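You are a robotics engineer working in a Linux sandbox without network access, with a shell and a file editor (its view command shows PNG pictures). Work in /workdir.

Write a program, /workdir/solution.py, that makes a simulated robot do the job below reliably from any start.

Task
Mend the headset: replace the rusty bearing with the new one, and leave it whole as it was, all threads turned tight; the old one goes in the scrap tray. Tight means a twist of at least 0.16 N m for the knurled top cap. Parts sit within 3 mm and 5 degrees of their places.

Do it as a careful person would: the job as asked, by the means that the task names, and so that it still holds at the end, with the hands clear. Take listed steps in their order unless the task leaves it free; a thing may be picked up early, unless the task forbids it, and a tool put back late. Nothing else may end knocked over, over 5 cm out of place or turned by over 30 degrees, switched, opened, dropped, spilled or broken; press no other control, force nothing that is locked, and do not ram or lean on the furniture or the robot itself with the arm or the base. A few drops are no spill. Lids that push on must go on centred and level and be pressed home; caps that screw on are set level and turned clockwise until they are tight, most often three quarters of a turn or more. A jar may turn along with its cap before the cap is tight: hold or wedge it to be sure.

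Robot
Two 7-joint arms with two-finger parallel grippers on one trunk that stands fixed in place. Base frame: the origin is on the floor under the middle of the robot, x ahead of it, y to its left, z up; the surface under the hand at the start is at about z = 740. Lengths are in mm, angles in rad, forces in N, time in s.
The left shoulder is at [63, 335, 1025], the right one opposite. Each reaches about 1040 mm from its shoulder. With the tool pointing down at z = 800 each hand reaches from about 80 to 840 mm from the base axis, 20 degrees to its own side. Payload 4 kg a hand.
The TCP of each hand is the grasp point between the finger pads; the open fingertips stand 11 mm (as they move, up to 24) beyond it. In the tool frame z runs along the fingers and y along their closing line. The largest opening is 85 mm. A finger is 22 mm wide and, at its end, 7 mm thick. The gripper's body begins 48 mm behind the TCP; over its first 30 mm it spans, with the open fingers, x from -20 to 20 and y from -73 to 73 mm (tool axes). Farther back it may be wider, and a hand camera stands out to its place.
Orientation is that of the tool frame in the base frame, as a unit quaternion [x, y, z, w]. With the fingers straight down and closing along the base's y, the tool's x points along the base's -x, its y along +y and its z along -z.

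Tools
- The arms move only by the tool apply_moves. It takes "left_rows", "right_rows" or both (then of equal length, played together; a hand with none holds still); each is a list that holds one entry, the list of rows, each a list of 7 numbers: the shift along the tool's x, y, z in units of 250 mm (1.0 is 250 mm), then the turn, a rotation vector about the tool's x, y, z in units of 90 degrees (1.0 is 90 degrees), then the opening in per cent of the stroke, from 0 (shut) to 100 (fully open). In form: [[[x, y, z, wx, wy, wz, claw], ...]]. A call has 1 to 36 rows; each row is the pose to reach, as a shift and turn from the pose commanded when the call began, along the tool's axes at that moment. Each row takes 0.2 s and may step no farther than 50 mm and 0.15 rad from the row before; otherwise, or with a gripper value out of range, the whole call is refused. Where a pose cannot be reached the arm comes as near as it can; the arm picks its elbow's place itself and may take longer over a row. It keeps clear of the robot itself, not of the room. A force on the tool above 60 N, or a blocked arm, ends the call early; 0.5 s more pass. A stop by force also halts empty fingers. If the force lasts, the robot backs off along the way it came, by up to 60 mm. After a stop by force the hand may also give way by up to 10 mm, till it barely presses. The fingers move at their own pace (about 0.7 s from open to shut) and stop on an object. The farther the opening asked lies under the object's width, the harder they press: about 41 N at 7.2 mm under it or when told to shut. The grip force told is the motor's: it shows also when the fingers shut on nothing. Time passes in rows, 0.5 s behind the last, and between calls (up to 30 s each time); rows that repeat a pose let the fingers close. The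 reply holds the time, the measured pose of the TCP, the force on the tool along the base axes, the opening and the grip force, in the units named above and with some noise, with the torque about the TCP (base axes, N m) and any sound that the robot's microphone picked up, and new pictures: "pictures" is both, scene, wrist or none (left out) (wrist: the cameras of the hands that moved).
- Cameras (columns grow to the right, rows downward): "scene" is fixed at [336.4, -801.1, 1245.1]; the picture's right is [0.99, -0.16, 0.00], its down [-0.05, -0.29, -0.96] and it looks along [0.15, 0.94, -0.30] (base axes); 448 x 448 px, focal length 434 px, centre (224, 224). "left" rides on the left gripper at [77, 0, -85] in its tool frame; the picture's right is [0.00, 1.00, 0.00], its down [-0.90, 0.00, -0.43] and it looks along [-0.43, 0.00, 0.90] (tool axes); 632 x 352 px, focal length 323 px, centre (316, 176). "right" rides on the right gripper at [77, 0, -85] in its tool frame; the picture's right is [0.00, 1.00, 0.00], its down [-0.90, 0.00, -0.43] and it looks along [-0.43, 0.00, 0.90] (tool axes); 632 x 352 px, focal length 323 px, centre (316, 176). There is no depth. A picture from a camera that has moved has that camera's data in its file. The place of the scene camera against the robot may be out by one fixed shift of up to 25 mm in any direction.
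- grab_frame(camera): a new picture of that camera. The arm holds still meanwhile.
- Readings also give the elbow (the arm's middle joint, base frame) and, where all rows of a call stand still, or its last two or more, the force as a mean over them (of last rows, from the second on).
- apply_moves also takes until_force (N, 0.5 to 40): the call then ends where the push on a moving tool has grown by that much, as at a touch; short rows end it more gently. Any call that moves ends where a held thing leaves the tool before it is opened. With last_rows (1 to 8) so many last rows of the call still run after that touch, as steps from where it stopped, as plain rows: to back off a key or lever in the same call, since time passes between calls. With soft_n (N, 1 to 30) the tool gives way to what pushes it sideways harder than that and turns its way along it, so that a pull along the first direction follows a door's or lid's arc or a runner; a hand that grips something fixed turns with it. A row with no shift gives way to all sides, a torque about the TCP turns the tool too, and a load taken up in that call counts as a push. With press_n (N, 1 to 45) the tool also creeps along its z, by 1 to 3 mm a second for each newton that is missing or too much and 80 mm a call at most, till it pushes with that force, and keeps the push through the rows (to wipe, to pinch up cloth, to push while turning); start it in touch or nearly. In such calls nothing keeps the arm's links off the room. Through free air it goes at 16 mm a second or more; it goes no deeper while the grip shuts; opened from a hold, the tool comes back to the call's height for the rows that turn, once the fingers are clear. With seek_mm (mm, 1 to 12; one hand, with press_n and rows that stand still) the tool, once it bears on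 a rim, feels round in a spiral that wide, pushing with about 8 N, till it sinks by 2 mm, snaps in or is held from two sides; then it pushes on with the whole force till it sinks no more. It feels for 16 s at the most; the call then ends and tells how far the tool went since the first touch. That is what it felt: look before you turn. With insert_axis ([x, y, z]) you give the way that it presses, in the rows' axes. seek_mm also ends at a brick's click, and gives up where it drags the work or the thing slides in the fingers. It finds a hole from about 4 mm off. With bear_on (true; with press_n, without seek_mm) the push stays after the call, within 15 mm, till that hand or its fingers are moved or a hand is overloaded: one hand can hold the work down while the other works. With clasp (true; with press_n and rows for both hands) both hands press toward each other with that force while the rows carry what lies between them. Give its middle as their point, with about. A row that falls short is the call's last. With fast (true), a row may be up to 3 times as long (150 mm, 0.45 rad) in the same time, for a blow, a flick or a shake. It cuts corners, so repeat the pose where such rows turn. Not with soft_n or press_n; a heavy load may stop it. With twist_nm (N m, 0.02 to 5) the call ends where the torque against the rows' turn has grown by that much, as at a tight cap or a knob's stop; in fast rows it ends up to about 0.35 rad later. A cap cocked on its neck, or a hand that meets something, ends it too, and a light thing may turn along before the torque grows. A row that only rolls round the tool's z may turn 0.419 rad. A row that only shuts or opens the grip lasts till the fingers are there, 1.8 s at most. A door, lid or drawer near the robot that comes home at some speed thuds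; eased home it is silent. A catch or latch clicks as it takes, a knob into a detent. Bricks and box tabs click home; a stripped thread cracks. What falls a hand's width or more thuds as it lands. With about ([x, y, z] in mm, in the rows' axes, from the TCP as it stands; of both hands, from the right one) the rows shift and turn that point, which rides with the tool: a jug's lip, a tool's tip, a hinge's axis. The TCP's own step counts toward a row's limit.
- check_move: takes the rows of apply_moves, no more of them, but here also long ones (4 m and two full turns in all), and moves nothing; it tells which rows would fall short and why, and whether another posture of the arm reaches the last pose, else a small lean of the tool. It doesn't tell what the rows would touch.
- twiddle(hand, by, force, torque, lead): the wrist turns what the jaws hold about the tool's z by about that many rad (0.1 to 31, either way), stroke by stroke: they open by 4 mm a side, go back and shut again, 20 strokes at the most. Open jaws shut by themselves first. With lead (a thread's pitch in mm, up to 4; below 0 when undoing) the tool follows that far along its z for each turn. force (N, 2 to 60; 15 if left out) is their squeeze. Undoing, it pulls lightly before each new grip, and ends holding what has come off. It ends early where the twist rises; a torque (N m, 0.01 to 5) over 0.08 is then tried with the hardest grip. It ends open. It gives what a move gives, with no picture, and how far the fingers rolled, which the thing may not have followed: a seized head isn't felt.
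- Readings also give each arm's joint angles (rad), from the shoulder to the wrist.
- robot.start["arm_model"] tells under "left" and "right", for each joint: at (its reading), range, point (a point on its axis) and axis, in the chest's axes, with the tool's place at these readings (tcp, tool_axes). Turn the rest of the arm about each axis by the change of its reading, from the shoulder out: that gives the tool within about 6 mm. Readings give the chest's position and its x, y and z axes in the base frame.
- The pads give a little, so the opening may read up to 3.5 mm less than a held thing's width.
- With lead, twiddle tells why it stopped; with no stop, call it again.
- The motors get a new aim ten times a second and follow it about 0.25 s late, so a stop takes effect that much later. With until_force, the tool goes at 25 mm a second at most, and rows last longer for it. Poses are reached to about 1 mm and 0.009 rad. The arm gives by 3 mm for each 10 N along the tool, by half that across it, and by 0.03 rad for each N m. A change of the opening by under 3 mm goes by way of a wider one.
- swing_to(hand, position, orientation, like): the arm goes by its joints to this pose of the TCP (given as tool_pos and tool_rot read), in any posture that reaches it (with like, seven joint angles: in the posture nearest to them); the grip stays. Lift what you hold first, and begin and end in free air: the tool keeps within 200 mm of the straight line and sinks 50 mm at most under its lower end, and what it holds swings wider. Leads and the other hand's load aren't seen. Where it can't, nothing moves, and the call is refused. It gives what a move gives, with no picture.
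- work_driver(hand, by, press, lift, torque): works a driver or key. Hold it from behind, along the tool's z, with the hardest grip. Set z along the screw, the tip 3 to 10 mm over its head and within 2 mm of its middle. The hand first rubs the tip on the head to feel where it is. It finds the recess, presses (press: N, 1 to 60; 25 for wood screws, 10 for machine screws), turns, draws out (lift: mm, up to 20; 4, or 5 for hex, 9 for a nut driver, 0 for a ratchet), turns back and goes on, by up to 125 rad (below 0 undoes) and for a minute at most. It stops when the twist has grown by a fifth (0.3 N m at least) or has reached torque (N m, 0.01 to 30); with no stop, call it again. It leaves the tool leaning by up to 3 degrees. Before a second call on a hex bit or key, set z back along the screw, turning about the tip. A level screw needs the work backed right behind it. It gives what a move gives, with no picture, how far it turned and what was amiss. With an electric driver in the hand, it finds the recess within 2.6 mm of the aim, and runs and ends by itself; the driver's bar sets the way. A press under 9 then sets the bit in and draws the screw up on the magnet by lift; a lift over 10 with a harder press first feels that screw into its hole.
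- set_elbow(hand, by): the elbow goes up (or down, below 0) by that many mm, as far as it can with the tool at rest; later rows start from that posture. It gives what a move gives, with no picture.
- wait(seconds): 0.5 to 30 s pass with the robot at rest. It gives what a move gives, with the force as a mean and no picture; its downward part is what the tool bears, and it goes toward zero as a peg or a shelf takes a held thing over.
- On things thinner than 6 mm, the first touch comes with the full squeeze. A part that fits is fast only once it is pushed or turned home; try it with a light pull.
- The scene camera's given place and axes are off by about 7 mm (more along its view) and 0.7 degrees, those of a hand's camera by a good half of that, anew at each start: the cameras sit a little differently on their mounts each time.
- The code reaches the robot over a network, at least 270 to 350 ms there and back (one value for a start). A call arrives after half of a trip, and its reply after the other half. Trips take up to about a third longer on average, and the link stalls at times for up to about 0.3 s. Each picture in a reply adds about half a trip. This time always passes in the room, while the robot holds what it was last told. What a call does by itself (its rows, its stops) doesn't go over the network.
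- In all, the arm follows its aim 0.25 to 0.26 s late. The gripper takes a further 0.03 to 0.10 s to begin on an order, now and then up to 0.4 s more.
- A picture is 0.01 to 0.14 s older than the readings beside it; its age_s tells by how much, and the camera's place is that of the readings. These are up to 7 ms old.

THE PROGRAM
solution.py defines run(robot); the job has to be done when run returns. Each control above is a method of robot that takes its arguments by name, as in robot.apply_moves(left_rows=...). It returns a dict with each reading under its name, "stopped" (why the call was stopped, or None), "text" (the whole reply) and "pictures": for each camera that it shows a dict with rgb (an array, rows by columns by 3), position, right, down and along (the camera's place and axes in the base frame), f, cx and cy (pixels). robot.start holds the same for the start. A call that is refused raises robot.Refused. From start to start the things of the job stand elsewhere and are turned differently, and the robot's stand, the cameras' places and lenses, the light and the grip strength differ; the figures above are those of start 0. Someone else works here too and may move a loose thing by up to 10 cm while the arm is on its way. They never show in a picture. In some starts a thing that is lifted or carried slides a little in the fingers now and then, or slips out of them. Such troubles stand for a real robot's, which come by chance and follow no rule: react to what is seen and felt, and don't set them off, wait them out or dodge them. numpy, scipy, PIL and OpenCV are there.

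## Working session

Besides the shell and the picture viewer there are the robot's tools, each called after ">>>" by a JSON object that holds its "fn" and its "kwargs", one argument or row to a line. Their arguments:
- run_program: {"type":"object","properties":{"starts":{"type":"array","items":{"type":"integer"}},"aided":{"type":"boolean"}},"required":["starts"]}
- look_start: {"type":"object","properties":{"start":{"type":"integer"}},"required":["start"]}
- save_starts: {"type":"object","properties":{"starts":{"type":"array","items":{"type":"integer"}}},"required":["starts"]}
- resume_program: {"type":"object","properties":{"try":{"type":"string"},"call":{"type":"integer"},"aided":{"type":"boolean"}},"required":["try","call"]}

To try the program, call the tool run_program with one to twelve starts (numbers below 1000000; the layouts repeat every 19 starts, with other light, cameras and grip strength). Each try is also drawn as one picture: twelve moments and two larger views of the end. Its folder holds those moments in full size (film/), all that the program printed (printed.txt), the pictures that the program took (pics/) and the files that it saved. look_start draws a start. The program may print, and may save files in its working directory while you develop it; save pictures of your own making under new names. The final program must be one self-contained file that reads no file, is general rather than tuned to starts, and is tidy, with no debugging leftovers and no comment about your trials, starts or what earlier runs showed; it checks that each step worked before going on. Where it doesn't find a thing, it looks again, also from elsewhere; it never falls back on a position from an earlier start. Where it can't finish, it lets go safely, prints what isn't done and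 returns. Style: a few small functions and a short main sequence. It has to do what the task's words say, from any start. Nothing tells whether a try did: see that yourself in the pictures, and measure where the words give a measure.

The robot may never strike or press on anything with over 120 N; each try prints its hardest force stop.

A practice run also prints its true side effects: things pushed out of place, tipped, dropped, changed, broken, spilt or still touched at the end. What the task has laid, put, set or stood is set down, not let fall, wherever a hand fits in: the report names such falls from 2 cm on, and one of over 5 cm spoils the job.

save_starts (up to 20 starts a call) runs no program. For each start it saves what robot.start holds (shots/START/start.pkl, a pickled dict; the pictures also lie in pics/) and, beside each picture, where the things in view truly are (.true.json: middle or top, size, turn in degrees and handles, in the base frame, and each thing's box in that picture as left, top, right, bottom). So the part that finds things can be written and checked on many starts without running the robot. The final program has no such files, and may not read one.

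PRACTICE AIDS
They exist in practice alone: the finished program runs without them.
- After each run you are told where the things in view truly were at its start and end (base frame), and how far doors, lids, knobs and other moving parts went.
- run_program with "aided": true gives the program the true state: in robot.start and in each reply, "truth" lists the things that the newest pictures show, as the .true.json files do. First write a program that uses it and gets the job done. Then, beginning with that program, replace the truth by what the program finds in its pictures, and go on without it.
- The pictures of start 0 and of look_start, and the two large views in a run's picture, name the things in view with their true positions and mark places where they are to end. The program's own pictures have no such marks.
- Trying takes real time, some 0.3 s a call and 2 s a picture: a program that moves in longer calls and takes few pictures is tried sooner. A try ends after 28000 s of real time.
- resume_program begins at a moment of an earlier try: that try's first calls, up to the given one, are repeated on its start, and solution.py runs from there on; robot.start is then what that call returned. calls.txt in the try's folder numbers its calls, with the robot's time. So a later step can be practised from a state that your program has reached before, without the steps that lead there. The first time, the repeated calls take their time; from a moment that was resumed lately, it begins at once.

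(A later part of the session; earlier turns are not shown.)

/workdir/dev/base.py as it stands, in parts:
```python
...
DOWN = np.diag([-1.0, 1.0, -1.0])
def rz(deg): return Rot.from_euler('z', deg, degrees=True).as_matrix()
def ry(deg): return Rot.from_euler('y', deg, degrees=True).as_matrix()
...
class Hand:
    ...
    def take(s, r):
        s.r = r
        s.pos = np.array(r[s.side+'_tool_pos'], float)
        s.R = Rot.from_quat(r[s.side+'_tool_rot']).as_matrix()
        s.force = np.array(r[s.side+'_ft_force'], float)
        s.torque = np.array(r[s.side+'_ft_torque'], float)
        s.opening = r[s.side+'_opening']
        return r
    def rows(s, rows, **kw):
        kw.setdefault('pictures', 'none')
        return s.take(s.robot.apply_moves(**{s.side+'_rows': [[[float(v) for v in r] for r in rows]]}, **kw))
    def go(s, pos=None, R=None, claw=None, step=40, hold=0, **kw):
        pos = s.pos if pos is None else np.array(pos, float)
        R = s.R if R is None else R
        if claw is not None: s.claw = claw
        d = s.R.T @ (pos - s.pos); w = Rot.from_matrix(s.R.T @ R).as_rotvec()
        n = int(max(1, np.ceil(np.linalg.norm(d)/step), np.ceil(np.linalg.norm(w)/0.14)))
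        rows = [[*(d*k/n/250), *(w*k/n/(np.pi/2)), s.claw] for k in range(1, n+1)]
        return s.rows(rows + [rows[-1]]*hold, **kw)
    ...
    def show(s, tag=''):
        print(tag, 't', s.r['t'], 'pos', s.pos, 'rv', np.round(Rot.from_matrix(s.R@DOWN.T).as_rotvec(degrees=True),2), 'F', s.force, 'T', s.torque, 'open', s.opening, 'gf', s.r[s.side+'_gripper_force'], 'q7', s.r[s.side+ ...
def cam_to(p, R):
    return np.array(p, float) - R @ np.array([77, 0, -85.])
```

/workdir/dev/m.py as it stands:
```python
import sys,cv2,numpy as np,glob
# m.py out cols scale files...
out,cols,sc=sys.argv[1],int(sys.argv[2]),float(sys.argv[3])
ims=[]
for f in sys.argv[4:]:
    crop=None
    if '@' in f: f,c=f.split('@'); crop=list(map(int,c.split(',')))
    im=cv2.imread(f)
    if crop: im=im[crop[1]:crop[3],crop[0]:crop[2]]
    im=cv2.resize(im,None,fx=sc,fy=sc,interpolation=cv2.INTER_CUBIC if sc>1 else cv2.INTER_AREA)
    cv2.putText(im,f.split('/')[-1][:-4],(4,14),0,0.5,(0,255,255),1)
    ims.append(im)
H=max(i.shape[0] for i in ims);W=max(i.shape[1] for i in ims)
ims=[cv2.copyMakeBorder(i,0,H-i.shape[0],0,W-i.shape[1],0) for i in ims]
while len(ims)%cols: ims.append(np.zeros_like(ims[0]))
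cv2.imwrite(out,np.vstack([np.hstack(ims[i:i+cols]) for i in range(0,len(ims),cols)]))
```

```bash
cd /workdir; grep -v '^\[{' runs/003_start8/printed.txt | grep -v '^left' | cut -c1-260 | head -60; tail -5 runs/003_start8/calls.txt
```

```text
a t 2.7 pos [ 379.8 -260.4  899.1] rv [0. 0. 0.] F [0.  0.2 1.3] T [ 0.02  0.   -0.05] open 85.0 gf 0.1 q7 2.962 stopped None
servo t 3.8 pos [ 379.8 -260.5  900.4] rv [0. 0. 0.] F [ 0.7  1.3 -0.1] T [-0.01  0.01  0.03] open 85.0 gf 0.1 q7 2.96 stopped None
servo t 4.9 pos [ 379.9 -259.3  900.1] rv [0. 0. 0.] F [-0.2  0.5 -0.4] T [ 0.01  0.   -0.02] open 85.0 gf 0.1 q7 2.957 stopped None
servo t 6.0 pos [ 380.9 -259.9  900.2] rv [0. 0. 0.] F [ 0.  -0.6 -0.1] T [-0.01  0.01  0.01] open 85.0 gf 0.1 q7 2.958 stopped None
wait t 7.3 pos [ 380.9 -259.8  900.3] rv [0. 0. 0.] F [ 0.1 -0.4  1.4] T [ 0.03 -0.02  0.02] open 85.0 gf 0.1 q7 2.958 stopped None
wait t 8.7 pos [ 380.9 -259.8  900.2] rv [0. 0. 0.] F [-0.1 -0.1  0.1] T [-0.02 -0.03 -0.02] open 85.0 gf 0.0 q7 2.958 stopped None
zero t 9.8 pos [ 380.9 -259.8  900.2] rv [0. 0. 0.] F [-0.4 -0.3  0. ] T [0. 0. 0.] open 85.0 gf 0.1 q7 2.958 stopped None
zero t 10.8 pos [ 380.9 -259.8  900.2] rv [0. 0. 0.] F [-0.5  0.   1. ] T [0.01 0.03 0.02] open 85.0 gf 0.2 q7 2.958 stopped None
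0.3 t 12.0 pos [ 379.7 -260.3  900.2] rv [ 0.   -0.11  0.  ] F [-0.7 -1.  -0.1] T [-0.04 -0.02  0.03] open 85.0 gf 0.1 q7 2.96 stopped None
0.3 t 13.1 pos [ 379.7 -260.2  900.2] rv [0. 0. 0.] F [0.6 0.9 0.4] T [-0.03  0.02  0.  ] open 85.0 gf 0.0 q7 2.96 stopped None
0.3 t 14.1 pos [ 379.8 -260.4  901.2] rv [0. 0. 0.] F [ 0.3 -0.2  0.3] T [-0.03  0.01  0.  ] open 85.0 gf 0.0 q7 2.958 stopped None
0.3 t 15.2 pos [ 378.8 -260.2  901.1] rv [0. 0. 0.] F [-0.2 -0.5 -0.1] T [ 0.   -0.02 -0.01] open 85.0 gf 0.0 q7 2.957 stopped None
0.3 t 16.2 pos [ 378.8 -260.1  900. ] rv [0. 0. 0.] F [0.1 0.7 0.5] T [ 0.01 -0.03 -0.01] open 85.0 gf 0.2 q7 2.957 stopped None
-0.3 t 17.4 pos [ 378.8 -260.1  900.2] rv [0. 0. 0.] F [-0.4  0.  -0.3] T [-0.01  0.01  0.03] open 85.0 gf 0.1 q7 2.957 stopped None
-0.3 t 18.4 pos [ 379.5 -259.8  900.9] rv [0. 0. 0.] F [ 0.2 -0.1  0.1] T [-0.03 -0.05 -0.02] open 85.0 gf 0.1 q7 2.957 stopped None
-0.3 t 19.5 pos [ 379.3 -260.   900.8] rv [0. 0. 0.] F [-0.4 -0.2  0.4] T [0.01 0.   0.  ] open 85.0 gf 0.1 q7 2.957 stopped None
pre t 21.6 pos [ 379.5 -260.7  784.6] rv [0. 0. 0.] F [0.3 0.9 0.4] T [ 0.01 -0.01  0.01] open 85.0 gf 0.1 q7 2.726 stopped None
touch100 t 25.2 pos [ 381.8 -258.7  762.7] rv [0. 0. 0.] F [ 0.3 -0.2  0.5] T [ 0.02  0.02 -0.02] open 85.0 gf 0.2 q7 2.649 stopped stopped in row 14 (right hand): the force on the tool changed by as much as was asked; the commanded pose now lies on the row's 
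['t: 25.2', "right joints allow a turn about the tool's z of: [6.283, -1.396]", "stopped in row 14 (right hand): the force on the tool changed by as much as was asked; the commanded pose now lies on the row's line, as far along as the tool got"]
wait t 26.6 pos [ 380.7 -259.2  763. ] rv [0. 0. 0.] F [-0.6  0.   0.3] T [-0.01 -0.02 -0.03] open 85.0 gf 0.0 q7 2.648 stopped None
up10 t 27.8 pos [ 381.2 -259.8  773.9] rv [ 0.   -0.11  0.  ] F [-0.8 -0.2  0.2] T [-0.02  0.   -0.01] open 85.0 gf 0.0 q7 2.655 stopped None
pre t 29.6 pos [ 379.3 -260.4  784.5] rv [ 0.   -0.11  0.  ] F [-0.4  0.2  0.5] T [-0.01  0.    0.  ] open 51.2 gf 0.0 q7 2.662 stopped None
touch60 t 32.0 pos [ 380.  -259.1  772.9] rv [0. 0. 0.] F [-0.3 -0.2  0.6] T [0.01 0.02 0.03] open 51.2 gf 0.0 q7 2.646 stopped stopped in row 8 (right hand): the force on the tool changed by as much as was asked; the commanded pose now lies on the row's line,
['t: 32.0', "right joints allow a turn about the tool's z of: [6.283, -1.396]", "stopped in row 8 (right hand): the force on the tool changed by as much as was asked; the commanded pose now lies on the row's line, as far along as the tool got"]
wait t 33.4 pos [ 380.  -259.   772.9] rv [0. 0. 0.] F [0.  0.1 0.5] T [-0.01  0.03  0.04] open 51.2 gf 0.2 q7 2.644 stopped None
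up10 t 34.4 pos [ 379.8 -259.6  782.5] rv [ 0.   -0.11  0.  ] F [-0.2  0.3 -0.8] T [ 0.   -0.03 -0.01] open 51.2 gf 0.0 q7 2.651 stopped None
pre t 36.2 pos [ 379.5 -260.8  784.8] rv [ 0.   -0.11  0.  ] F [ 0.6  0.7 -0.1] T [-0.01  0.02 -0.02] open 36.5 gf 0.0 q7 2.655 stopped None
touch42 t 38.5 pos [ 380.  -259.8  774.9] rv [0.11 0.46 0.  ] F [-0.5 -0.4  0.3] T [0.01 0.01 0.01] open 36.5 gf 0.1 q7 2.649 stopped stopped in row 7 (right hand): the force on the tool changed by as much as was asked; the commanded pose now lies on the row's
['t: 38.5', "right joints allow a turn about the tool's z of: [6.283, -1.396]", "stopped in row 7 (right hand): the force on the tool changed by as much as was asked; the commanded pose now lies on the row's line, as far along as the tool got"]
wait t 39.9 pos [ 380.  -259.8  774.9] rv [0.11 0.46 0.  ] F [ 0.  -0.6  0.2] T [0.   0.   0.02] open 36.5 gf 0.1 q7 2.649 stopped None
up10 t 41.0 pos [ 380.3 -260.2  785.4] rv [0.11 0.34 0.  ] F [-0.7  0.   0.9] T [ 0.01 -0.03  0.  ] open 36.5 gf 0.0 q7 2.658 stopped None
pre t 42.6 pos [ 379.7 -259.2  785. ] rv [ 0.   -0.11  0.  ] F [ 0.8  0.3 -0.2] T [ 0.02 -0.02 -0.02] open 0.0 gf 24.1 q7 2.644 stopped None
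touch0 t 44.7 pos [ 379.9 -259.1  776. ] rv [ 0.   -0.11  0.  ] F [-0.1  0.3  0.2] T [-0.01  0.    0.01] open 0.0 gf 22.2 q7 2.634 stopped stopped in row 6 (right hand): the force on the tool changed by as much as was asked; the commanded pose now lies on the 
['t: 44.7', "right joints allow a turn about the tool's z of: [6.283, -1.396]", "stopped in row 6 (right hand): the force on the tool changed by as much as was asked; the commanded pose now lies on the row's line, as far along as the tool got"]
wait t 46.0 pos [ 379.9 -259.1  776. ] rv [ 0.   -0.11  0.  ] F [ 0.3  0.1 -0.4] T [-0.05  0.   -0.01] open 0.0 gf 21.7 q7 2.634 stopped None
up10 t 47.1 pos [ 379.9 -259.3  786.1] rv [ 0.   -0.23  0.  ] F [-0.1  0.5 -0.7] T [ 0.03  0.07 -0.01] open 0.0 gf 23.6 q7 2.641 stopped None
at t 52.6 pos [ 499.   -38.9 1057.2] rv [0.34 0.   0.  ] F [0.1 0.2 0.5] T [ 0.01 -0.03 -0.03] open 60.2 gf 0.1 q7 2.403 stopped None
at t 53.7 pos [ 500.9  -39.7 1055.3] rv [-0.11  0.11  0.11] F [-0.1 -0.2 -0.5] T [ 0.   -0.01  0.  ] open 59.8 gf 0.0 q7 2.405 stopped None
at t 54.9 pos [ 500.7  -40.3 1055.3] rv [-0.11  0.11  0.11] F [-0.8  0.   0.5] T [-0.02  0.   -0.01] open 59.8 gf 0.1 q7 2.407 stopped None
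grip t 57.0 pos [ 501.3  -39.8 1056. ] rv [ 0.11  0.   -0.34] F [1.1 2.8 0. ] T [-0.03 -0.07 -0.02] open 35.8 gf 18.0 q7 2.4 stopped None
tw t 120.5 pos [ 501.   -39.8 1058.2] rv [ 0.58  0.23 30.6 ] F [ 0.7 -0.4 -0.8] T [ 0.   -0.03 -0.05] open 53.5 gf 0.1 q7 2.833 stopped None
t: 120.5
right_tool_pos: [501.0, -39.8, 1058.2]
right_tool_rot: [-0.264, 0.965, 0.005, -0.002]
right_ft_force: [0.7, -0.4, -0.8]
right_mean force: [0.11, -0.02, 0.17]
right_ft_torque: [0.0, -0.03, -0.05]
right_opening: 53.5
right_gripper_force: 0.1
right_joint angles: [0.229, 0.628, -0.716, 1.077, 0.384, 1.562, 2.833]
right_elbow: [300.7, -281.0, 1368.9]
chest position: [0.0, -0.0, 1024.9]
chest axes: [[1.0, 0.0, 0.0], [0.0, 1.0, 0.0], [0.0, 0.0, 1.0]]
fingers rolled: -9.966
strokes: 5
37 54.9 s apply_moves
38 57.0 s apply_moves
39 57.4 s grab_frame
40 120.5 s twiddle
41 121.0 s grab_frame
```

```bash
cd /workdir; cat >> dev/base.py <<'E'
def extra(r):
    return [l for l in r['text'].split('\n') if not l.startswith(('left_','chest','right_','t:'))]
def truth(r, *names):
    for t in r.get('truth', []):
        if 'centre' in t and (not names or any(n in t['name'] for n in names)):
            print('   T', t['name'], t['centre'], t['size'], t['yaw'], t['tilt'], t['foot_top_z'])
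E
cat dev/base.py > solution.py; cat >> solution.py <<'E'
def run(robot):
    h = Hand(robot, 'right')
    X, Y = 501, -40
    for i in range(6):
        h.take(robot.twiddle(hand='right', by=-31, lead=-1.0, force=30)); h.show('tw'); print(extra(h.r)); 
        r = robot.grab_frame(camera='right'); truth(r,'cap')
        if h.opening < 40: break
E
```

```text
(no output)
```

>>> {"fn": "resume_program", "kwargs": {
  "try": "003_start8",
  "call": 41,
  "aided": true
}}

```text
start 8: the program ran to its end; ended at 212 s after 4 calls; force stops 0; side effects: hs cap is still touched; picture: runs/004_start8/film.png
truly, at the start (base frame, mm): new bearing middle [316.0, -170.0, 765.0], turned -90.0 degrees; black dust cover middle [501.0, -40.0, 982.0], turned -90.0 degrees; gold steerer spacer middle [501.0, -40.0, 993.0], turned -90.0 degrees; orange steerer spacer middle [501.0, -40.0, 1003.0], turned -90.0 degrees; teal collar clamp middle [501.0, -33.0, 1019.0], turned -90.0 degrees; knurled top cap middle [501.0, -40.0, 1031.0], turned -90.0 degrees; rusty bearing middle [501.0, -40.0, 972.0], turned -90.0 degrees; scrap tray top [331.0, 300.0, 756.0], turned 90.0 degrees; purple scooter frame middle [501.0, 263.0, 890.0], turned -90.0 degrees; headset kit board middle [416.0, 130.0, 800.0], turned -90.0 degrees; scrap tray middle [331.0, 300.0, 764.0], turned -90.0 degrees
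truly, at the end (base frame, mm): new bearing middle [316.0, -170.0, 765.0], turned -90.0 degrees; black dust cover middle [501.0, -40.0, 982.0], turned -90.0 degrees; gold steerer spacer middle [501.0, -40.0, 993.0], turned -90.0 degrees; orange steerer spacer middle [501.0, -40.0, 1003.0], turned -90.0 degrees; teal collar clamp middle [501.0, -34.0, 1019.0], turned -90.0 degrees; knurled top cap middle [502.0, -40.0, 1040.0], turned -59.0 degrees; rusty bearing middle [501.0, -40.0, 972.0], turned -90.0 degrees; scrap tray top [331.0, 300.0, 756.0], turned 90.0 degrees; purple scooter frame middle [501.0, 263.0, 890.0], turned -90.0 degrees; headset kit board middle [416.0, 130.0, 800.0], turned -90.0 degrees; headset leaflet middle [819.0, 159.0, 873.0], turned -82.0 degrees; scrap tray middle [331.0, 300.0, 764.0], turned -90.0 degrees
tw t 190.8 pos [ 501.1  -39.6 1060.5] rv [-0.12 -0.58 30.49] F [ 0.2 -0.9  0.5] T [-0.01  0.01  0.  ] open 53.7 gf 0.1 q7 2.794 stopped None
['fingers rolled: -12.566', 'strokes: 5']
   T knurled top cap [501.0, -40.0, 1035.0] [36.0, 36.0, 23.0] 122.0 0 [1023.0, 1046.0]
tw t 210.9 pos [ 500.6  -40.6 1066.4] rv [-0.12 -0.58 30.38] F [-0.7 -0.3  0. ] T [0.02 0.02 0.  ] open 36.2 gf 31.8 q7 2.794 stopped it has come off its thread and is still held
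['fingers rolled: -3.142', 'strokes: 2', 'stopped: it has come off its thread and is still held']
   T knurled top cap [502.0, -40.0, 1040.0] [36.0, 36.0, 23.0] -59.0 1 [1028.0, 1052.0]
```

```bash
cd /workdir; cat > dev/cam.py <<'E'
import json,cv2,numpy as np
def load(f):
    f=f[:-4] if f.endswith('.png') else f
    d=json.load(open(f+'.json')); d={k:(np.array(v) if isinstance(v,list) else v) for k,v in d.items()}
    d['rgb']=cv2.imread(f+'.png')[...,::-1].copy(); return d
def ray(p,u,v): return p['along']+p['right']*(u-p['cx'])/p['f']+p['down']*(v-p['cy'])/p['f']
def onz(p,u,v,z):
    d=ray(p,u,v); return p['position']+d*(z-p['position'][2])/d[2]
def proj(p,P):
    d=np.asarray(P,float)-p['position']; z=d@p['along']
    return np.stack([p['cx']+p['f']*(d@p['right'])/z,p['cy']+p['f']*(d@p['down'])/z],-1)
E
python3 -c "
import sys;sys.path.insert(0,'dev')
from cam import *
a=load('runs/002_start8/pics/024_right');b=load('runs/002_start8/pics/026_right');c=load('runs/002_start8/pics/021_right')
for z in (760,764,768,770):
  print(z,onz(a,945-632,1335-1056,z),onz(b,1575-1264,1387-1056,z),onz(c,311,1187-1056,z),onz(a,945-632,1200-1056,z),onz(b,1575-1264,1282-1056,z))
"; python3 dev/m.py view/a.png 2 4 runs/002_start8/pics/024_right.png@230,90,400,310 runs/002_start8/pics/026_right.png@230,132,400,352
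```

```text
760 [ 396.55332923 -173.59179766  760.        ] [ 395.97843128 -173.19816434  760.        ] [ 394.82993045 -173.45915052  760.        ] [ 316.36286876 -173.49722097  760.        ] [ 317.32261018 -172.77448673  760.        ]
764 [ 392.83240355 -173.56053645  764.        ] [ 391.02017791 -173.12162067  764.        ] [ 393.54464239 -173.39602625  764.        ] [ 314.93801926 -173.46866776  764.        ] [ 314.59572762 -172.70996228  764.        ]
768 [ 389.11147788 -173.52927524  768.        ] [ 386.06192454 -173.045077    768.        ] [ 392.25935433 -173.33290198  768.        ] [ 313.51316976 -173.44011454  768.        ] [ 311.86884506 -172.64543784  768.        ]
770 [ 387.25101504 -173.51364464  770.        ] [ 383.58279785 -173.00680517  770.        ] [ 391.61671029 -173.30133984  770.        ] [ 312.80074501 -173.42583794  770.        ] [ 310.50540378 -172.61317561  770.        ]
```

View /workdir/view/a.png

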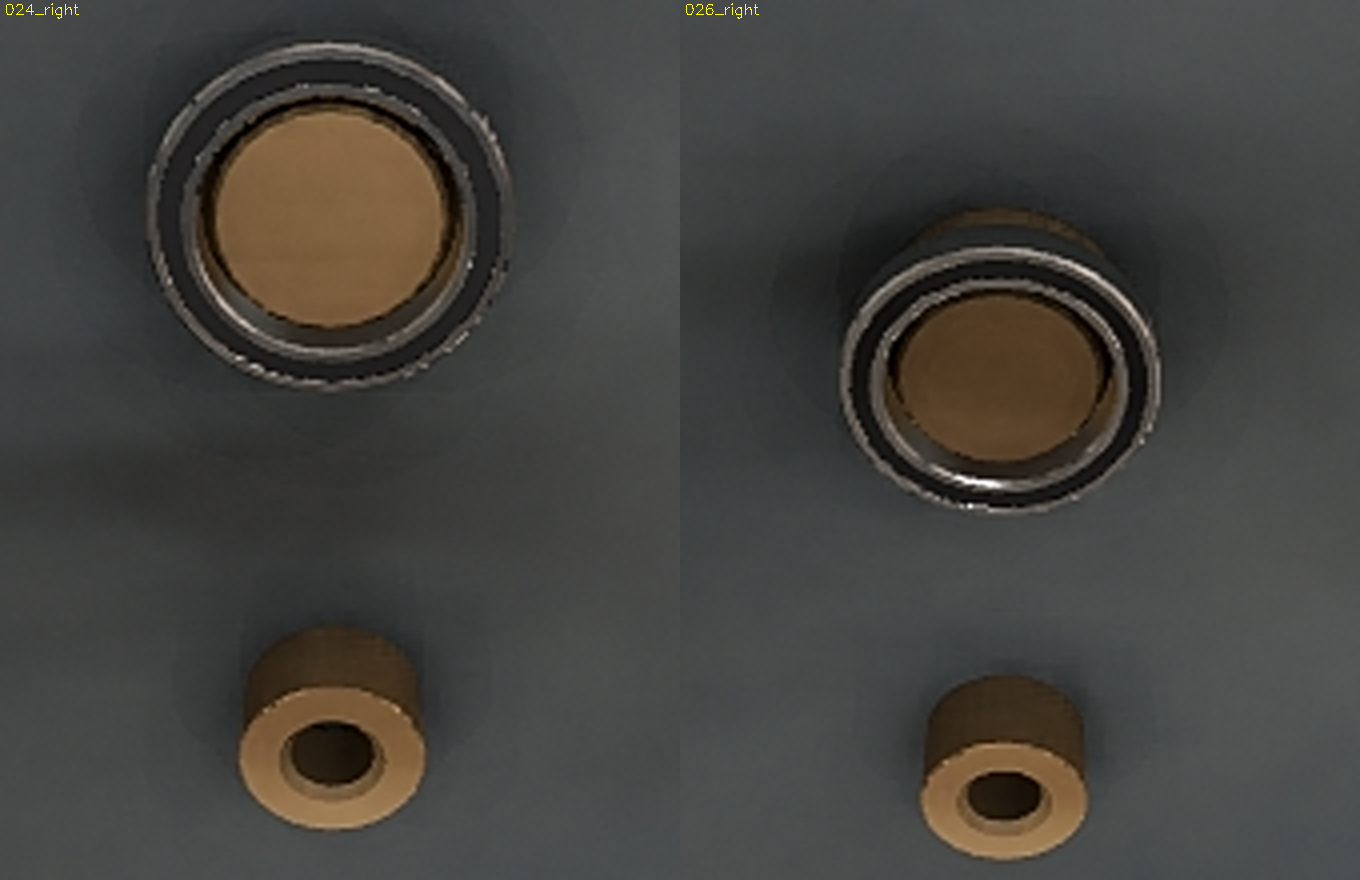

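```bash
cd /workdir; tail -6 runs/004_start8/calls.txt; cat >> dev/base.py <<'E'
def servo(h, pos, R=None, tol=0.45, tries=6):
    R = h.R if R is None else R
    for i in range(tries):
        h.go(pos, R)
        if np.linalg.norm((h.pos-pos)[:2]) < tol and abs(h.pos[2]-pos[2]) < 0.7: break
def tip(w): return 11 + np.sqrt(57.15**2-(w/2-5)**2) - np.sqrt(57.15**2-37.5**2) - 0.6*(w<80)
def pct(w): return (w-0.7)/0.85
def still(h, n=4, **kw):
    h.rows([[0,0,0,0,0,0,h.claw]]*n, **kw); return np.array(h.r[h.side+'_mean force'])
def snap(h, *names):
    r = h.robot.grab_frame(camera=h.side); truth(r, *names); return r['pictures'][h.side]
E
cat dev/base.py > solution.py; cat >> solution.py <<'E'
def run(robot):
    h = Hand(robot, 'right'); h.claw = 33
    X, Y = 501, -39.8
    h.go(h.pos+[0,0,30], step=8); h.show('lift'); snap(h,'cap')
    h.go([X,Y,1110], DOWN); snap(h,'cap')
    h.go([396,-170,1110], DOWN); h.go([396,-170,830], DOWN); snap(h,'cap')
    servo(h,[396,-170,812],DOWN); h.show('over'); snap(h,'cap')
    h.go([396,-170,780], DOWN, step=2, until_force=3); h.show('down'); snap(h,'cap')
    h.go(claw=65, hold=2); snap(h,'cap')
    h.go(h.pos+[0,0,40]); snap(h,'cap')
    spots = [(330,-80),(330,0),(410,-90),(330,80),(410,0),(330,160)]
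    for (name,w,zt),sp in zip([('clamp',38,1013),('orange',35,999.5),('gold',35,989.5),('dust',44,978)],spots):
        R = rz(90)@DOWN if name=='clamp' else DOWN
        h.go([h.pos[0],h.pos[1],1080], claw=pct(w+16))
        h.go([X,Y,1080], R); snap(h,name)
        servo(h,[X,Y,1060],R)
        servo(h,[X,Y,zt+tip(w)],R); h.show('at '+name)
        h.go(claw=pct(w-5), hold=2); h.show('grip'); print(still(h)); snap(h,name)
        h.go(h.pos+[0,0,5], step=2, until_force=10); h.show('pull'); 
        h.go([X,Y,1085], R, step=8); h.show('lifted'); snap(h,name)
        h.go([*sp,1085]); h.go([*sp,800]); 
        h.go([*sp,760], step=2, until_force=3); h.show('down'); snap(h,name)
        h.go(claw=pct(w+16), hold=2); snap(h,name)
        h.go(h.pos+[0,0,40]); snap(h,name)
    h.go([h.pos[0],h.pos[1],1080], DOWN, claw=100)
    h.go([X,Y,1080], DOWN); snap(h)
    h.go([X,Y,1030], DOWN); snap(h,'xx')
    h.go([X-100,Y,1030], DOWN)
    R=ry(-60)@DOWN; h.go(cam_to([X-140,Y,990],R),R,hold=1); snap(h,'xx')
    R=ry(-35)@DOWN; h.go(cam_to([X-110,Y,1030],R),R,hold=1); snap(h,'xx')
    h.go([X,Y,1080], DOWN)
E
```

```text
40 118.8 s twiddle
41 119.1 s grab_frame
42 190.8 s twiddle
43 191.1 s grab_frame
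44 210.9 s twiddle
45 211.3 s grab_frame
```

>>> {"fn": "resume_program", "kwargs": {
  "try": "004_start8",
  "call": 45,
  "aided": true
}}

```text
start 8: the program crashed; ended at 375 s after 123 calls; force stops 0; side effects: hs cover is still touched; picture: runs/005_start8/film.png
truly, at the start (base frame, mm): new bearing middle [316.0, -170.0, 765.0], turned -90.0 degrees; black dust cover middle [501.0, -40.0, 982.0], turned -90.0 degrees; gold steerer spacer middle [501.0, -40.0, 993.0], turned -90.0 degrees; orange steerer spacer middle [501.0, -40.0, 1003.0], turned -90.0 degrees; teal collar clamp middle [501.0, -33.0, 1019.0], turned -90.0 degrees; knurled top cap middle [501.0, -40.0, 1031.0], turned -90.0 degrees; rusty bearing middle [501.0, -40.0, 972.0], turned -90.0 degrees; scrap tray top [331.0, 300.0, 756.0], turned 90.0 degrees; purple scooter frame middle [501.0, 263.0, 890.0], turned -90.0 degrees; headset kit board middle [416.0, 130.0, 800.0], turned -90.0 degrees; scrap tray middle [331.0, 300.0, 764.0], turned -90.0 degrees
truly, at the end (base frame, mm): new bearing middle [316.0, -170.0, 765.0], turned -90.0 degrees; blue compression ring middle [501.0, -40.0, 978.0], turned -90.0 degrees; black dust cover middle [346.0, 70.0, 1066.0], turned -93.0 degrees; gold steerer spacer middle [411.0, -90.0, 757.0], turned -91.0 degrees; orange steerer spacer middle [411.0, -90.0, 767.0], turned -91.0 degrees; teal collar clamp middle [501.0, 147.0, 836.0], turned 92.0 degrees; knurled top cap middle [397.0, -169.0, 766.0], turned -88.0 degrees; rusty bearing middle [501.0, -40.0, 972.0], turned -90.0 degrees; scrap tray top [331.0, 300.0, 756.0], turned 90.0 degrees; purple scooter frame middle [501.0, 263.0, 890.0], turned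 -90.0 degrees; headset kit board middle [416.0, 130.0, 800.0], turned -90.0 degrees; scrap tray middle [331.0, 300.0, 764.0], turned -90.0 degrees
.0] [35.0, 35.0, 10.0] -91.0 0 [1061.0, 1071.0]
down t 343.0 pos [410.  -90.3 776.7] rv [-0.11 -0.11 -0.11] F [ 0.1 -0.8  1.6] T [-0.04  0.   -0.03] open 34.9 gf 16.5 q7 1.536 stopped stopped in row 13 (right hand): the force on the tool changed by as much as was asked; the commanded pose now lies on the row's line, as far along as the tool got
   T gold steerer spacer [411.0, -90.0, 757.0] [35.0, 35.0, 10.0] -91.0 0 [752.0, 762.0]
   T gold steerer spacer [411.0, -90.0, 757.0] [35.0, 35.0, 10.0] -91.0 0 [752.0, 762.0]
   T gold steerer spacer [411.0, -90.0, 757.0] [35.0, 35.0, 10.0] -91.0 0 [752.0, 762.0]
   T black dust cover [502.0, -40.0, 982.0] [44.0, 44.0, 11.0] -90.0 0 [977.0, 988.0]
at dust t 362.3 pos [501.5 -39.3 999.5] rv [ 0.46 -0.11  0.  ] F [ 1.   1.  -0.7] T [-0.01 -0.03  0.  ] open 59.3 gf 0.1 q7 1.958 stopped None
grip t 364.1 pos [501.5 -39.5 999.1] rv [ 0.46 -0.11  0.  ] F [ 0.7 -0.3  0.8] T [0.02 0.03 0.02] open 44.3 gf 19.2 q7 1.958 stopped None
[ 0.09 -0.03 -0.08]
   T black dust cover [502.0, -39.0, 983.0] [44.0, 44.0, 11.0] -90.0 0 [977.0, 988.0]
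pull t 367.8 pos [ 501.5  -39.4 1004.5] rv [ 0.46 -0.11  0.  ] F [-0.2 -0.2  0.2] T [ 0.01 -0.03 -0.01] open 44.3 gf 18.8 q7 1.963 stopped None
lifted t 370.9 pos [ 500.5  -38.7 1085.3] rv [-0.34 -0.34  0.  ] F [-0.1  0.5  0.1] T [ 0.    0.01 -0.03] open 44.3 gf 18.7 q7 2.046 stopped None
   T black dust cover [501.0, -39.0, 1069.0] [44.0, 44.0, 11.0] -90.0 1 [1063.0, 1075.0]
Traceback (most recent call last):
  File "solution.py", line 77, in run
    h.go([*sp,760], step=2, until_force=3); h.show('down'); snap(h,name)
    ~~~~^^^^^^^^^^^^^^^^^^^^^^^^^^^^^^^^^^
  File "solution.py", line 31, in go
    return s.rows(rows + [rows[-1]]*hold, **kw)
           ~~~~~~^^^^^^^^^^^^^^^^^^^^^^^^^^^^^^
  File "solution.py", line 23, in rows
    return s.take(s.robot.apply_moves(**{s.side+'_rows': [[[float(v) for v in r] for r in rows]]}, **kw))
                  ~~~~~~~~~~~~~~~~~~~^^^^^^^^^^^^^^^^^^^^^^^^^^^^^^^^^^^^^^^^^^^^^^^^^^^^^^^^^^^^^^^^^^^
Refused: the rows must be a list of 1 to 36 entries
```

```bash
cd /workdir; sed 's/stopped stopped in row/STOP/; s/(right hand): the force on the tool changed.*//; s/stopped None//' runs/005_start8/printed.txt | cut -c1-220 | head -70; ls runs/005_start8/pics | grep png | tr '\n' ' '
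```

```text
lift t 212.9 pos [ 501.   -40.3 1096. ] rv [ 0.12 -0.58 30.27] F [-0.3  0.2 -0.3] T [ 0.01 -0.02  0.02] open 36.1 gf 31.6 q7 2.81 
   T knurled top cap [502.0, -40.0, 1069.0] [36.0, 36.0, 23.0] -59.0 0 [1058.0, 1081.0]
   T knurled top cap [501.0, -40.0, 1085.0] [36.0, 36.0, 23.0] -88.0 1 [1073.0, 1097.0]
   T knurled top cap [394.0, -166.0, 803.0] [36.0, 36.0, 23.0] -89.0 1 [792.0, 815.0]
over t 223.5 pos [ 396.  -170.4  811.8] rv [ 0.11 -0.23 -0.23] F [-0.5 -0.4  0. ] T [-0.02  0.    0.05] open 36.1 gf 31.7 q7 2.199 
   T knurled top cap [397.0, -170.0, 786.0] [36.0, 36.0, 23.0] -89.0 0 [774.0, 798.0]
down t 227.4 pos [ 397.1 -169.4  792.7] rv [-0.46 -0.11  0.23] F [ 0.  -0.6  0.1] T [-0.02 -0.01  0.  ] open 36.1 gf 31.5 q7 2.164 STOP 12 
   T knurled top cap [398.0, -170.0, 767.0] [36.0, 36.0, 23.0] -89.0 1 [755.0, 779.0]
   T knurled top cap [397.0, -169.0, 766.0] [36.0, 36.0, 23.0] -88.0 0 [755.0, 778.0]
   T knurled top cap [397.0, -169.0, 766.0] [36.0, 36.0, 23.0] -88.0 0 [755.0, 778.0]
   T teal collar clamp [501.0, -34.0, 1019.0] [50.0, 38.0, 22.0] -90.0 0 [1008.0, 1030.0]
at clamp t 250.8 pos [ 478.1  -58.3 1066.1] rv [-0.12 -1.48 75.94] F [ 0.1 -0.4 -0.4] T [-0.01  0.02  0.03] open 53.8 gf 0.1 q7 3.06 
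grip t 252.5 pos [ 478.1  -58.3 1066. ] rv [-0.12 -1.48 75.94] F [ 0.  -0.4  0. ] T [0.02 0.01 0.  ] open 32.6 gf 0.0 q7 3.06 
[ 0.09 -0.12  0.06]
   T teal collar clamp [501.0, -34.0, 1019.0] [50.0, 38.0, 22.0] -90.0 0 [1008.0, 1030.0]
pull t 256.3 pos [ 477.1  -58.1 1070.5] rv [-0.12 -1.48 75.94] F [ 0.5 -0.4 -0.2] T [ 0.01 -0.02  0.01] open 32.6 gf 0.1 q7 3.063 
lifted t 257.4 pos [ 477.2  -58.1 1070.2] rv [ 0.   -1.36 75.94] F [-0.1  0.1 -0.2] T [-0.01  0.01  0.  ] open 32.6 gf 0.0 q7 3.063 
   T teal collar clamp [501.0, -34.0, 1019.0] [50.0, 38.0, 22.0] -90.0 0 [1008.0, 1030.0]
down t 266.2 pos [330.1 -78.3 775.8] rv [ 0.   -1.36 75.87] F [ 0.1 -1.3  0. ] T [0.01 0.01 0.01] open 32.6 gf 0.3 q7 2.421 STOP 16 
   T teal collar clamp [501.0, -34.0, 1019.0] [50.0, 38.0, 22.0] -90.0 0 [1008.0, 1030.0]
   T teal collar clamp [501.0, -34.0, 1019.0] [50.0, 38.0, 22.0] -90.0 0 [1008.0, 1030.0]
   T teal collar clamp [501.0, -34.0, 1019.0] [50.0, 38.0, 22.0] -90.0 0 [1008.0, 1030.0]
   T orange steerer spacer [501.0, -40.0, 1003.0] [35.0, 35.0, 10.0] -90.0 0 [998.0, 1008.0]
at orange t 288.5 pos [ 501.   -40.1 1022.2] rv [-0.11 -0.11  0.23] F [-2.8 -5.1  3.7] T [ 0.1  -0.01 -0.05] open 54.9 gf 0.1 q7 1.969 
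grip t 290.1 pos [ 501.9  -46.  1024.3] rv [-0.46  0.11  0.  ] F [ -2.9 -10.8   2.7] T [-0.06 -0.04  0.  ] open 36.8 gf 8.1 q7 1.974 STOP 1 (right hand): the held thing left the tool; the commanded pose is now the measur
[ -2.55 -10.97   2.83]
   T orange steerer spacer [501.0, -40.0, 1003.0] [35.0, 35.0, 10.0] -90.0 0 [998.0, 1008.0]
pull t 293.8 pos [ 501.9  -46.  1026. ] rv [-0.57  0.23  0.  ] F [ -1.9 -11.5   0.1] T [-0.09 -0.01  0.02] open 36.6 gf 6.8 q7 1.979 
lifted t 295.9 pos [ 500.2  -37.9 1065.1] rv [0.   0.11 0.34] F [-0.1 -0.4  0.1] T [-0.02 -0.04  0.02] open 29.7 gf 0.1 q7 2.021 STOP 7 (right hand): the held thing left the tool; the commanded pose is now the measured o
   T orange steerer spacer [502.0, -40.0, 1003.0] [35.0, 35.0, 10.0] -90.0 0 [998.0, 1008.0]
down t 305.1 pos [330.    0.8 775.6] rv [0.   0.11 0.34] F [ 0.1 -0.1  0.7] T [-0.03  0.01  0.02] open 29.1 gf 0.0 q7 1.29 STOP 15 
   T orange steerer spacer [502.0, -40.0, 1003.0] [35.0, 35.0, 10.0] -90.0 0 [998.0, 1008.0]
   T orange steerer spacer [502.0, -40.0, 1003.0] [35.0, 35.0, 10.0] -90.0 0 [998.0, 1008.0]
   T orange steerer spacer [502.0, -40.0, 1003.0] [35.0, 35.0, 10.0] -90.0 0 [998.0, 1008.0]
   T gold steerer spacer [502.0, -40.0, 993.0] [35.0, 35.0, 10.0] -90.0 0 [988.0, 998.0]
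at gold t 326.5 pos [ 500.6  -39.9 1013.1] rv [-0.11 -0.23 -0.23] F [ 0.6  0.2 -0.8] T [ 0.04  0.02 -0.04] open 49.9 gf 0.1 q7 1.962 
grip t 328.4 pos [ 500.4  -39.7 1012.9] rv [-0.11 -0.11 -0.11] F [-0.4  0.8  1.1] T [0.02 0.   0.03] open 34.9 gf 17.0 q7 1.963 
[-0.22  0.53  0.23]
   T gold steerer spacer [501.0, -40.0, 993.0] [35.0, 35.0, 10.0] -91.0 0 [988.0, 998.0]
pull t 332.4 pos [ 500.6  -39.8 1017.2] rv [-0.11 -0.11 -0.11] F [-0.2 -0.1  0. ] T [ 0.01 -0.01  0.02] open 34.9 gf 16.4 q7 1.967 
lifted t 335.1 pos [ 500.1  -39.7 1085.8] rv [-0.11 -0.11 -0.11] F [ 0.2  0.2 -0.5] T [ 0.    0.01 -0.01] open 34.9 gf 16.4 q7 2.047 
   T gold steerer spacer [501.0, -40.0, 1066.0] [35.0, 35.0, 10.0] -91.0 0 [1061.0, 1071.0]
down t 343.0 pos [410.  -90.3 776.7] rv [-0.11 -0.11 -0.11] F [ 0.1 -0.8  1.6] T [-0.04  0.   -0.03] open 34.9 gf 16.5 q7 1.536 STOP 13 
   T gold steerer spacer [411.0, -90.0, 757.0] [35.0, 35.0, 10.0] -91.0 0 [752.0, 762.0]
   T gold steerer spacer [411.0, -90.0, 757.0] [35.0, 35.0, 10.0] -91.0 0 [752.0, 762.0]
   T gold steerer spacer [411.0, -90.0, 757.0] [35.0, 35.0, 10.0] -91.0 0 [752.0, 762.0]
   T black dust cover [502.0, -40.0, 982.0] [44.0, 44.0, 11.0] -90.0 0 [977.0, 988.0]
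at dust t 362.3 pos [501.5 -39.3 999.5] rv [ 0.46 -0.11  0.  ] F [ 1.   1.  -0.7] T [-0.01 -0.03  0.  ] open 59.3 gf 0.1 q7 1.958 
grip t 364.1 pos [501.5 -39.5 999.1] rv [ 0.46 -0.11  0.  ] F [ 0.7 -0.3  0.8] T [0.02 0.03 0.02] open 44.3 gf 19.2 q7 1.958 
[ 0.09 -0.03 -0.08]
   T black dust cover [502.0, -39.0, 983.0] [44.0, 44.0, 11.0] -90.0 0 [977.0, 988.0]
pull t 367.8 pos [ 501.5  -39.4 1004.5] rv [ 0.46 -0.11  0.  ] F [-0.2 -0.2  0.2] T [ 0.01 -0.03 -0.01] open 44.3 gf 18.8 q7 1.963 
lifted t 370.9 pos [ 500.5  -38.7 1085.3] rv [-0.34 -0.34  0.  ] F [-0.1  0.5  0.1] T [ 0.    0.01 -0.03] open 44.3 gf 18.7 q7 2.046 
   T black dust cover [501.0, -39.0, 1069.0] [44.0, 44.0, 11.0] -90.0 1 [1063.0, 1075.0]
Traceback (most recent call last):
  File "solution.py", line 77, in run
    h.go([*sp,760], step=2, until_force=3); h.show('down'); snap(h,name)
    ~~~~^^^^^^^^^^^^^^^^^^^^^^^^^^^^^^^^^^
  File "solution.py", line 31, in go
    return s.rows(rows + [rows[-1]]*hold, **kw)
           ~~~~~~^^^^^^^^^^^^^^^^^^^^^^^^^^^^^^
  File "solution.py", line 23, in rows
    return s.take(s.robot.apply_moves(**{s.side+'_rows': [[[float(v) for v in r] for r in rows]]}, **kw))
                  ~~~~~~~~~~~~~~~~~~~^^^^^^^^^^^^^^^^^^^^^^^^^^^^^^^^^^^^^^^^^^^^^^^^^^^^^^^^^^^^^^^^^^^
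059_right.png 061_right.png 063_right.png 066_right.png 071_right.png 073_right.png 075_right.png 077_right.png 081_right.png 097_right.png 100_right.png 105_right.png 107_right.png 109_right.png 112_right.png 127_right.png 131_right.png 135_right.png 137_right.png 139_right.png 143_right.png 157_right.png 161_right.png 165_right.png 167_right.png 169_right.png 173_right.png 185_right.png 189_right.png 
```

```bash
cd /workdir; P=runs/005_start8/pics; python3 dev/m.py view/a.png 4 1.5 $(for n in 059 061 071 073 077 112 143 161 169 173 185 189; do echo $P/${n}_right.png@166,100,466,352; done)
```

```text
(no output)
```

View /workdir/view/a.png

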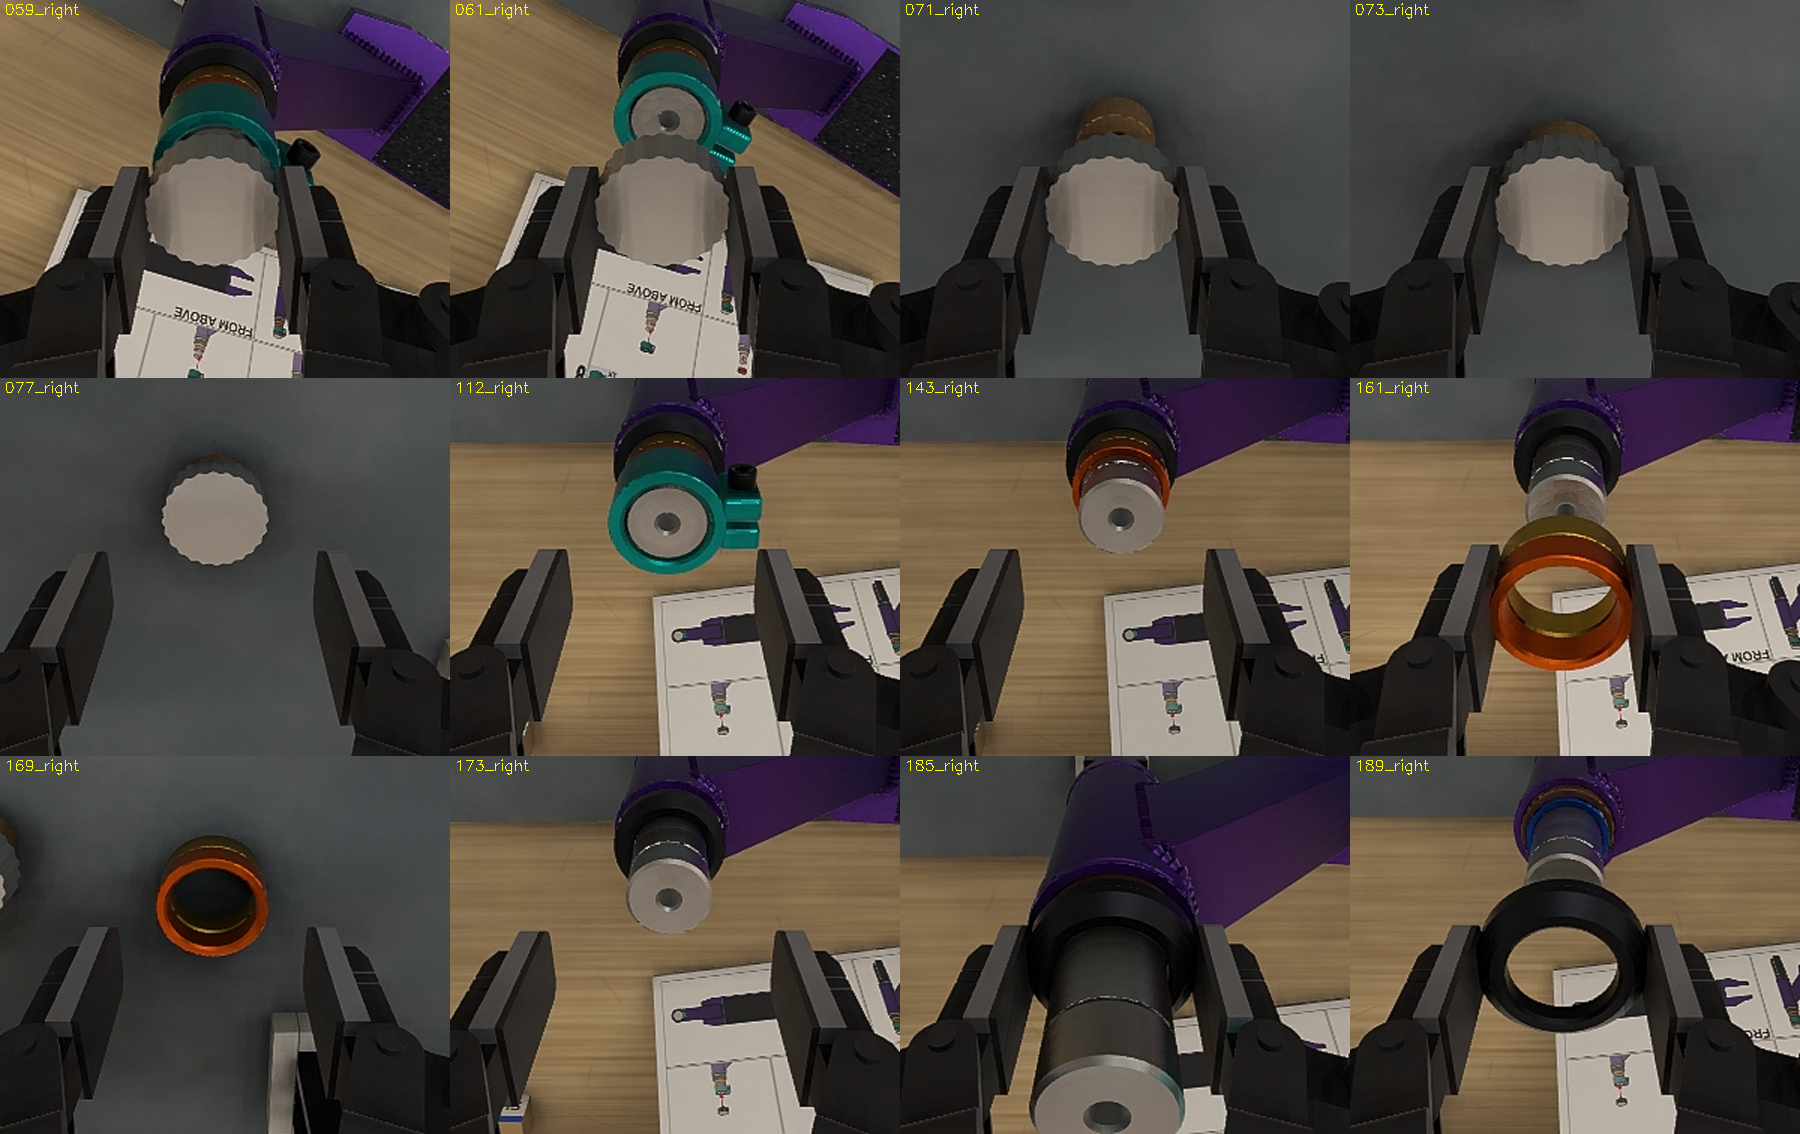

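```bash
cd /workdir; sed -n 44,66p runs/005_start8/calls.txt | tr '\n' ';'; cat dev/base.py > solution.py; cat >> solution.py <<'E'
def run(robot):
    h = Hand(robot, 'right')
    X, Y = 501.3, -39.8
    spots = [(400,-250),(320,-90),(400,-90),(320,-250)]
    for (name,w,zt),sp in zip([('clamp',38,1013),('orange',35,999.5),('gold',35,989.5),('dust',44,978)],spots):
        R = rz(-90)@DOWN if name=='clamp' else DOWN
        h.go([h.pos[0],h.pos[1],1080], claw=pct(w+16))
        h.go([X,Y,1080], R); snap(h,name); print(h.r['right_joint angles'], h.r['right_elbow'])
        servo(h,[X,Y,zt+tip(w)],R); h.show('at '+name)
        h.go(claw=pct(w-7), hold=2); h.show('grip'); print(still(h))
        h.go([X,Y,1085], R, step=8); h.show('lifted'); snap(h,name)
        h.go([*sp,1085]); h.go([*sp,790]);  print(h.r['right_joint angles'], h.r['right_elbow'])
        h.go([*sp,760], step=2, until_force=3); h.show('down')
        h.go(claw=pct(w+16), hold=2)
        h.go(h.pos+[0,0,40]); snap(h,name)
    h.go([h.pos[0],h.pos[1],1080], DOWN, claw=100)
    h.go([X,Y,1080], DOWN); snap(h,'blue','rusty')
    h.go([X,Y,1020], DOWN); snap(h,'xx')
    h.go([X-100,Y,1030], DOWN)
    R=ry(-62)@DOWN; h.go(cam_to([X-110,Y,980],R),R,hold=1); snap(h,'xx')
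    R=ry(-35)@DOWN; h.go(cam_to([X-100,Y,1030],R),R,hold=1); snap(h,'xx')
    h.go([X,Y,1080], DOWN)
E
```

```text
44 210.7 s twiddle;45 210.9 s grab_frame;46 212.9 s apply_moves;47 213.2 s grab_frame;48 215.0 s apply_moves;49 215.3 s grab_frame;50 217.4 s apply_moves;51 219.9 s apply_moves;52 220.2 s grab_frame;53 221.5 s apply_moves;54 222.5 s apply_moves;55 223.5 s apply_moves;56 223.9 s grab_frame;57 227.4 s apply_moves;58 227.8 s grab_frame;59 229.6 s apply_moves;60 230.0 s grab_frame;61 231.4 s apply_moves;62 231.7 s grab_frame;63 234.3 s apply_moves;64 237.4 s apply_moves;65 237.8 s grab_frame;66 239.1 s apply_moves;
```

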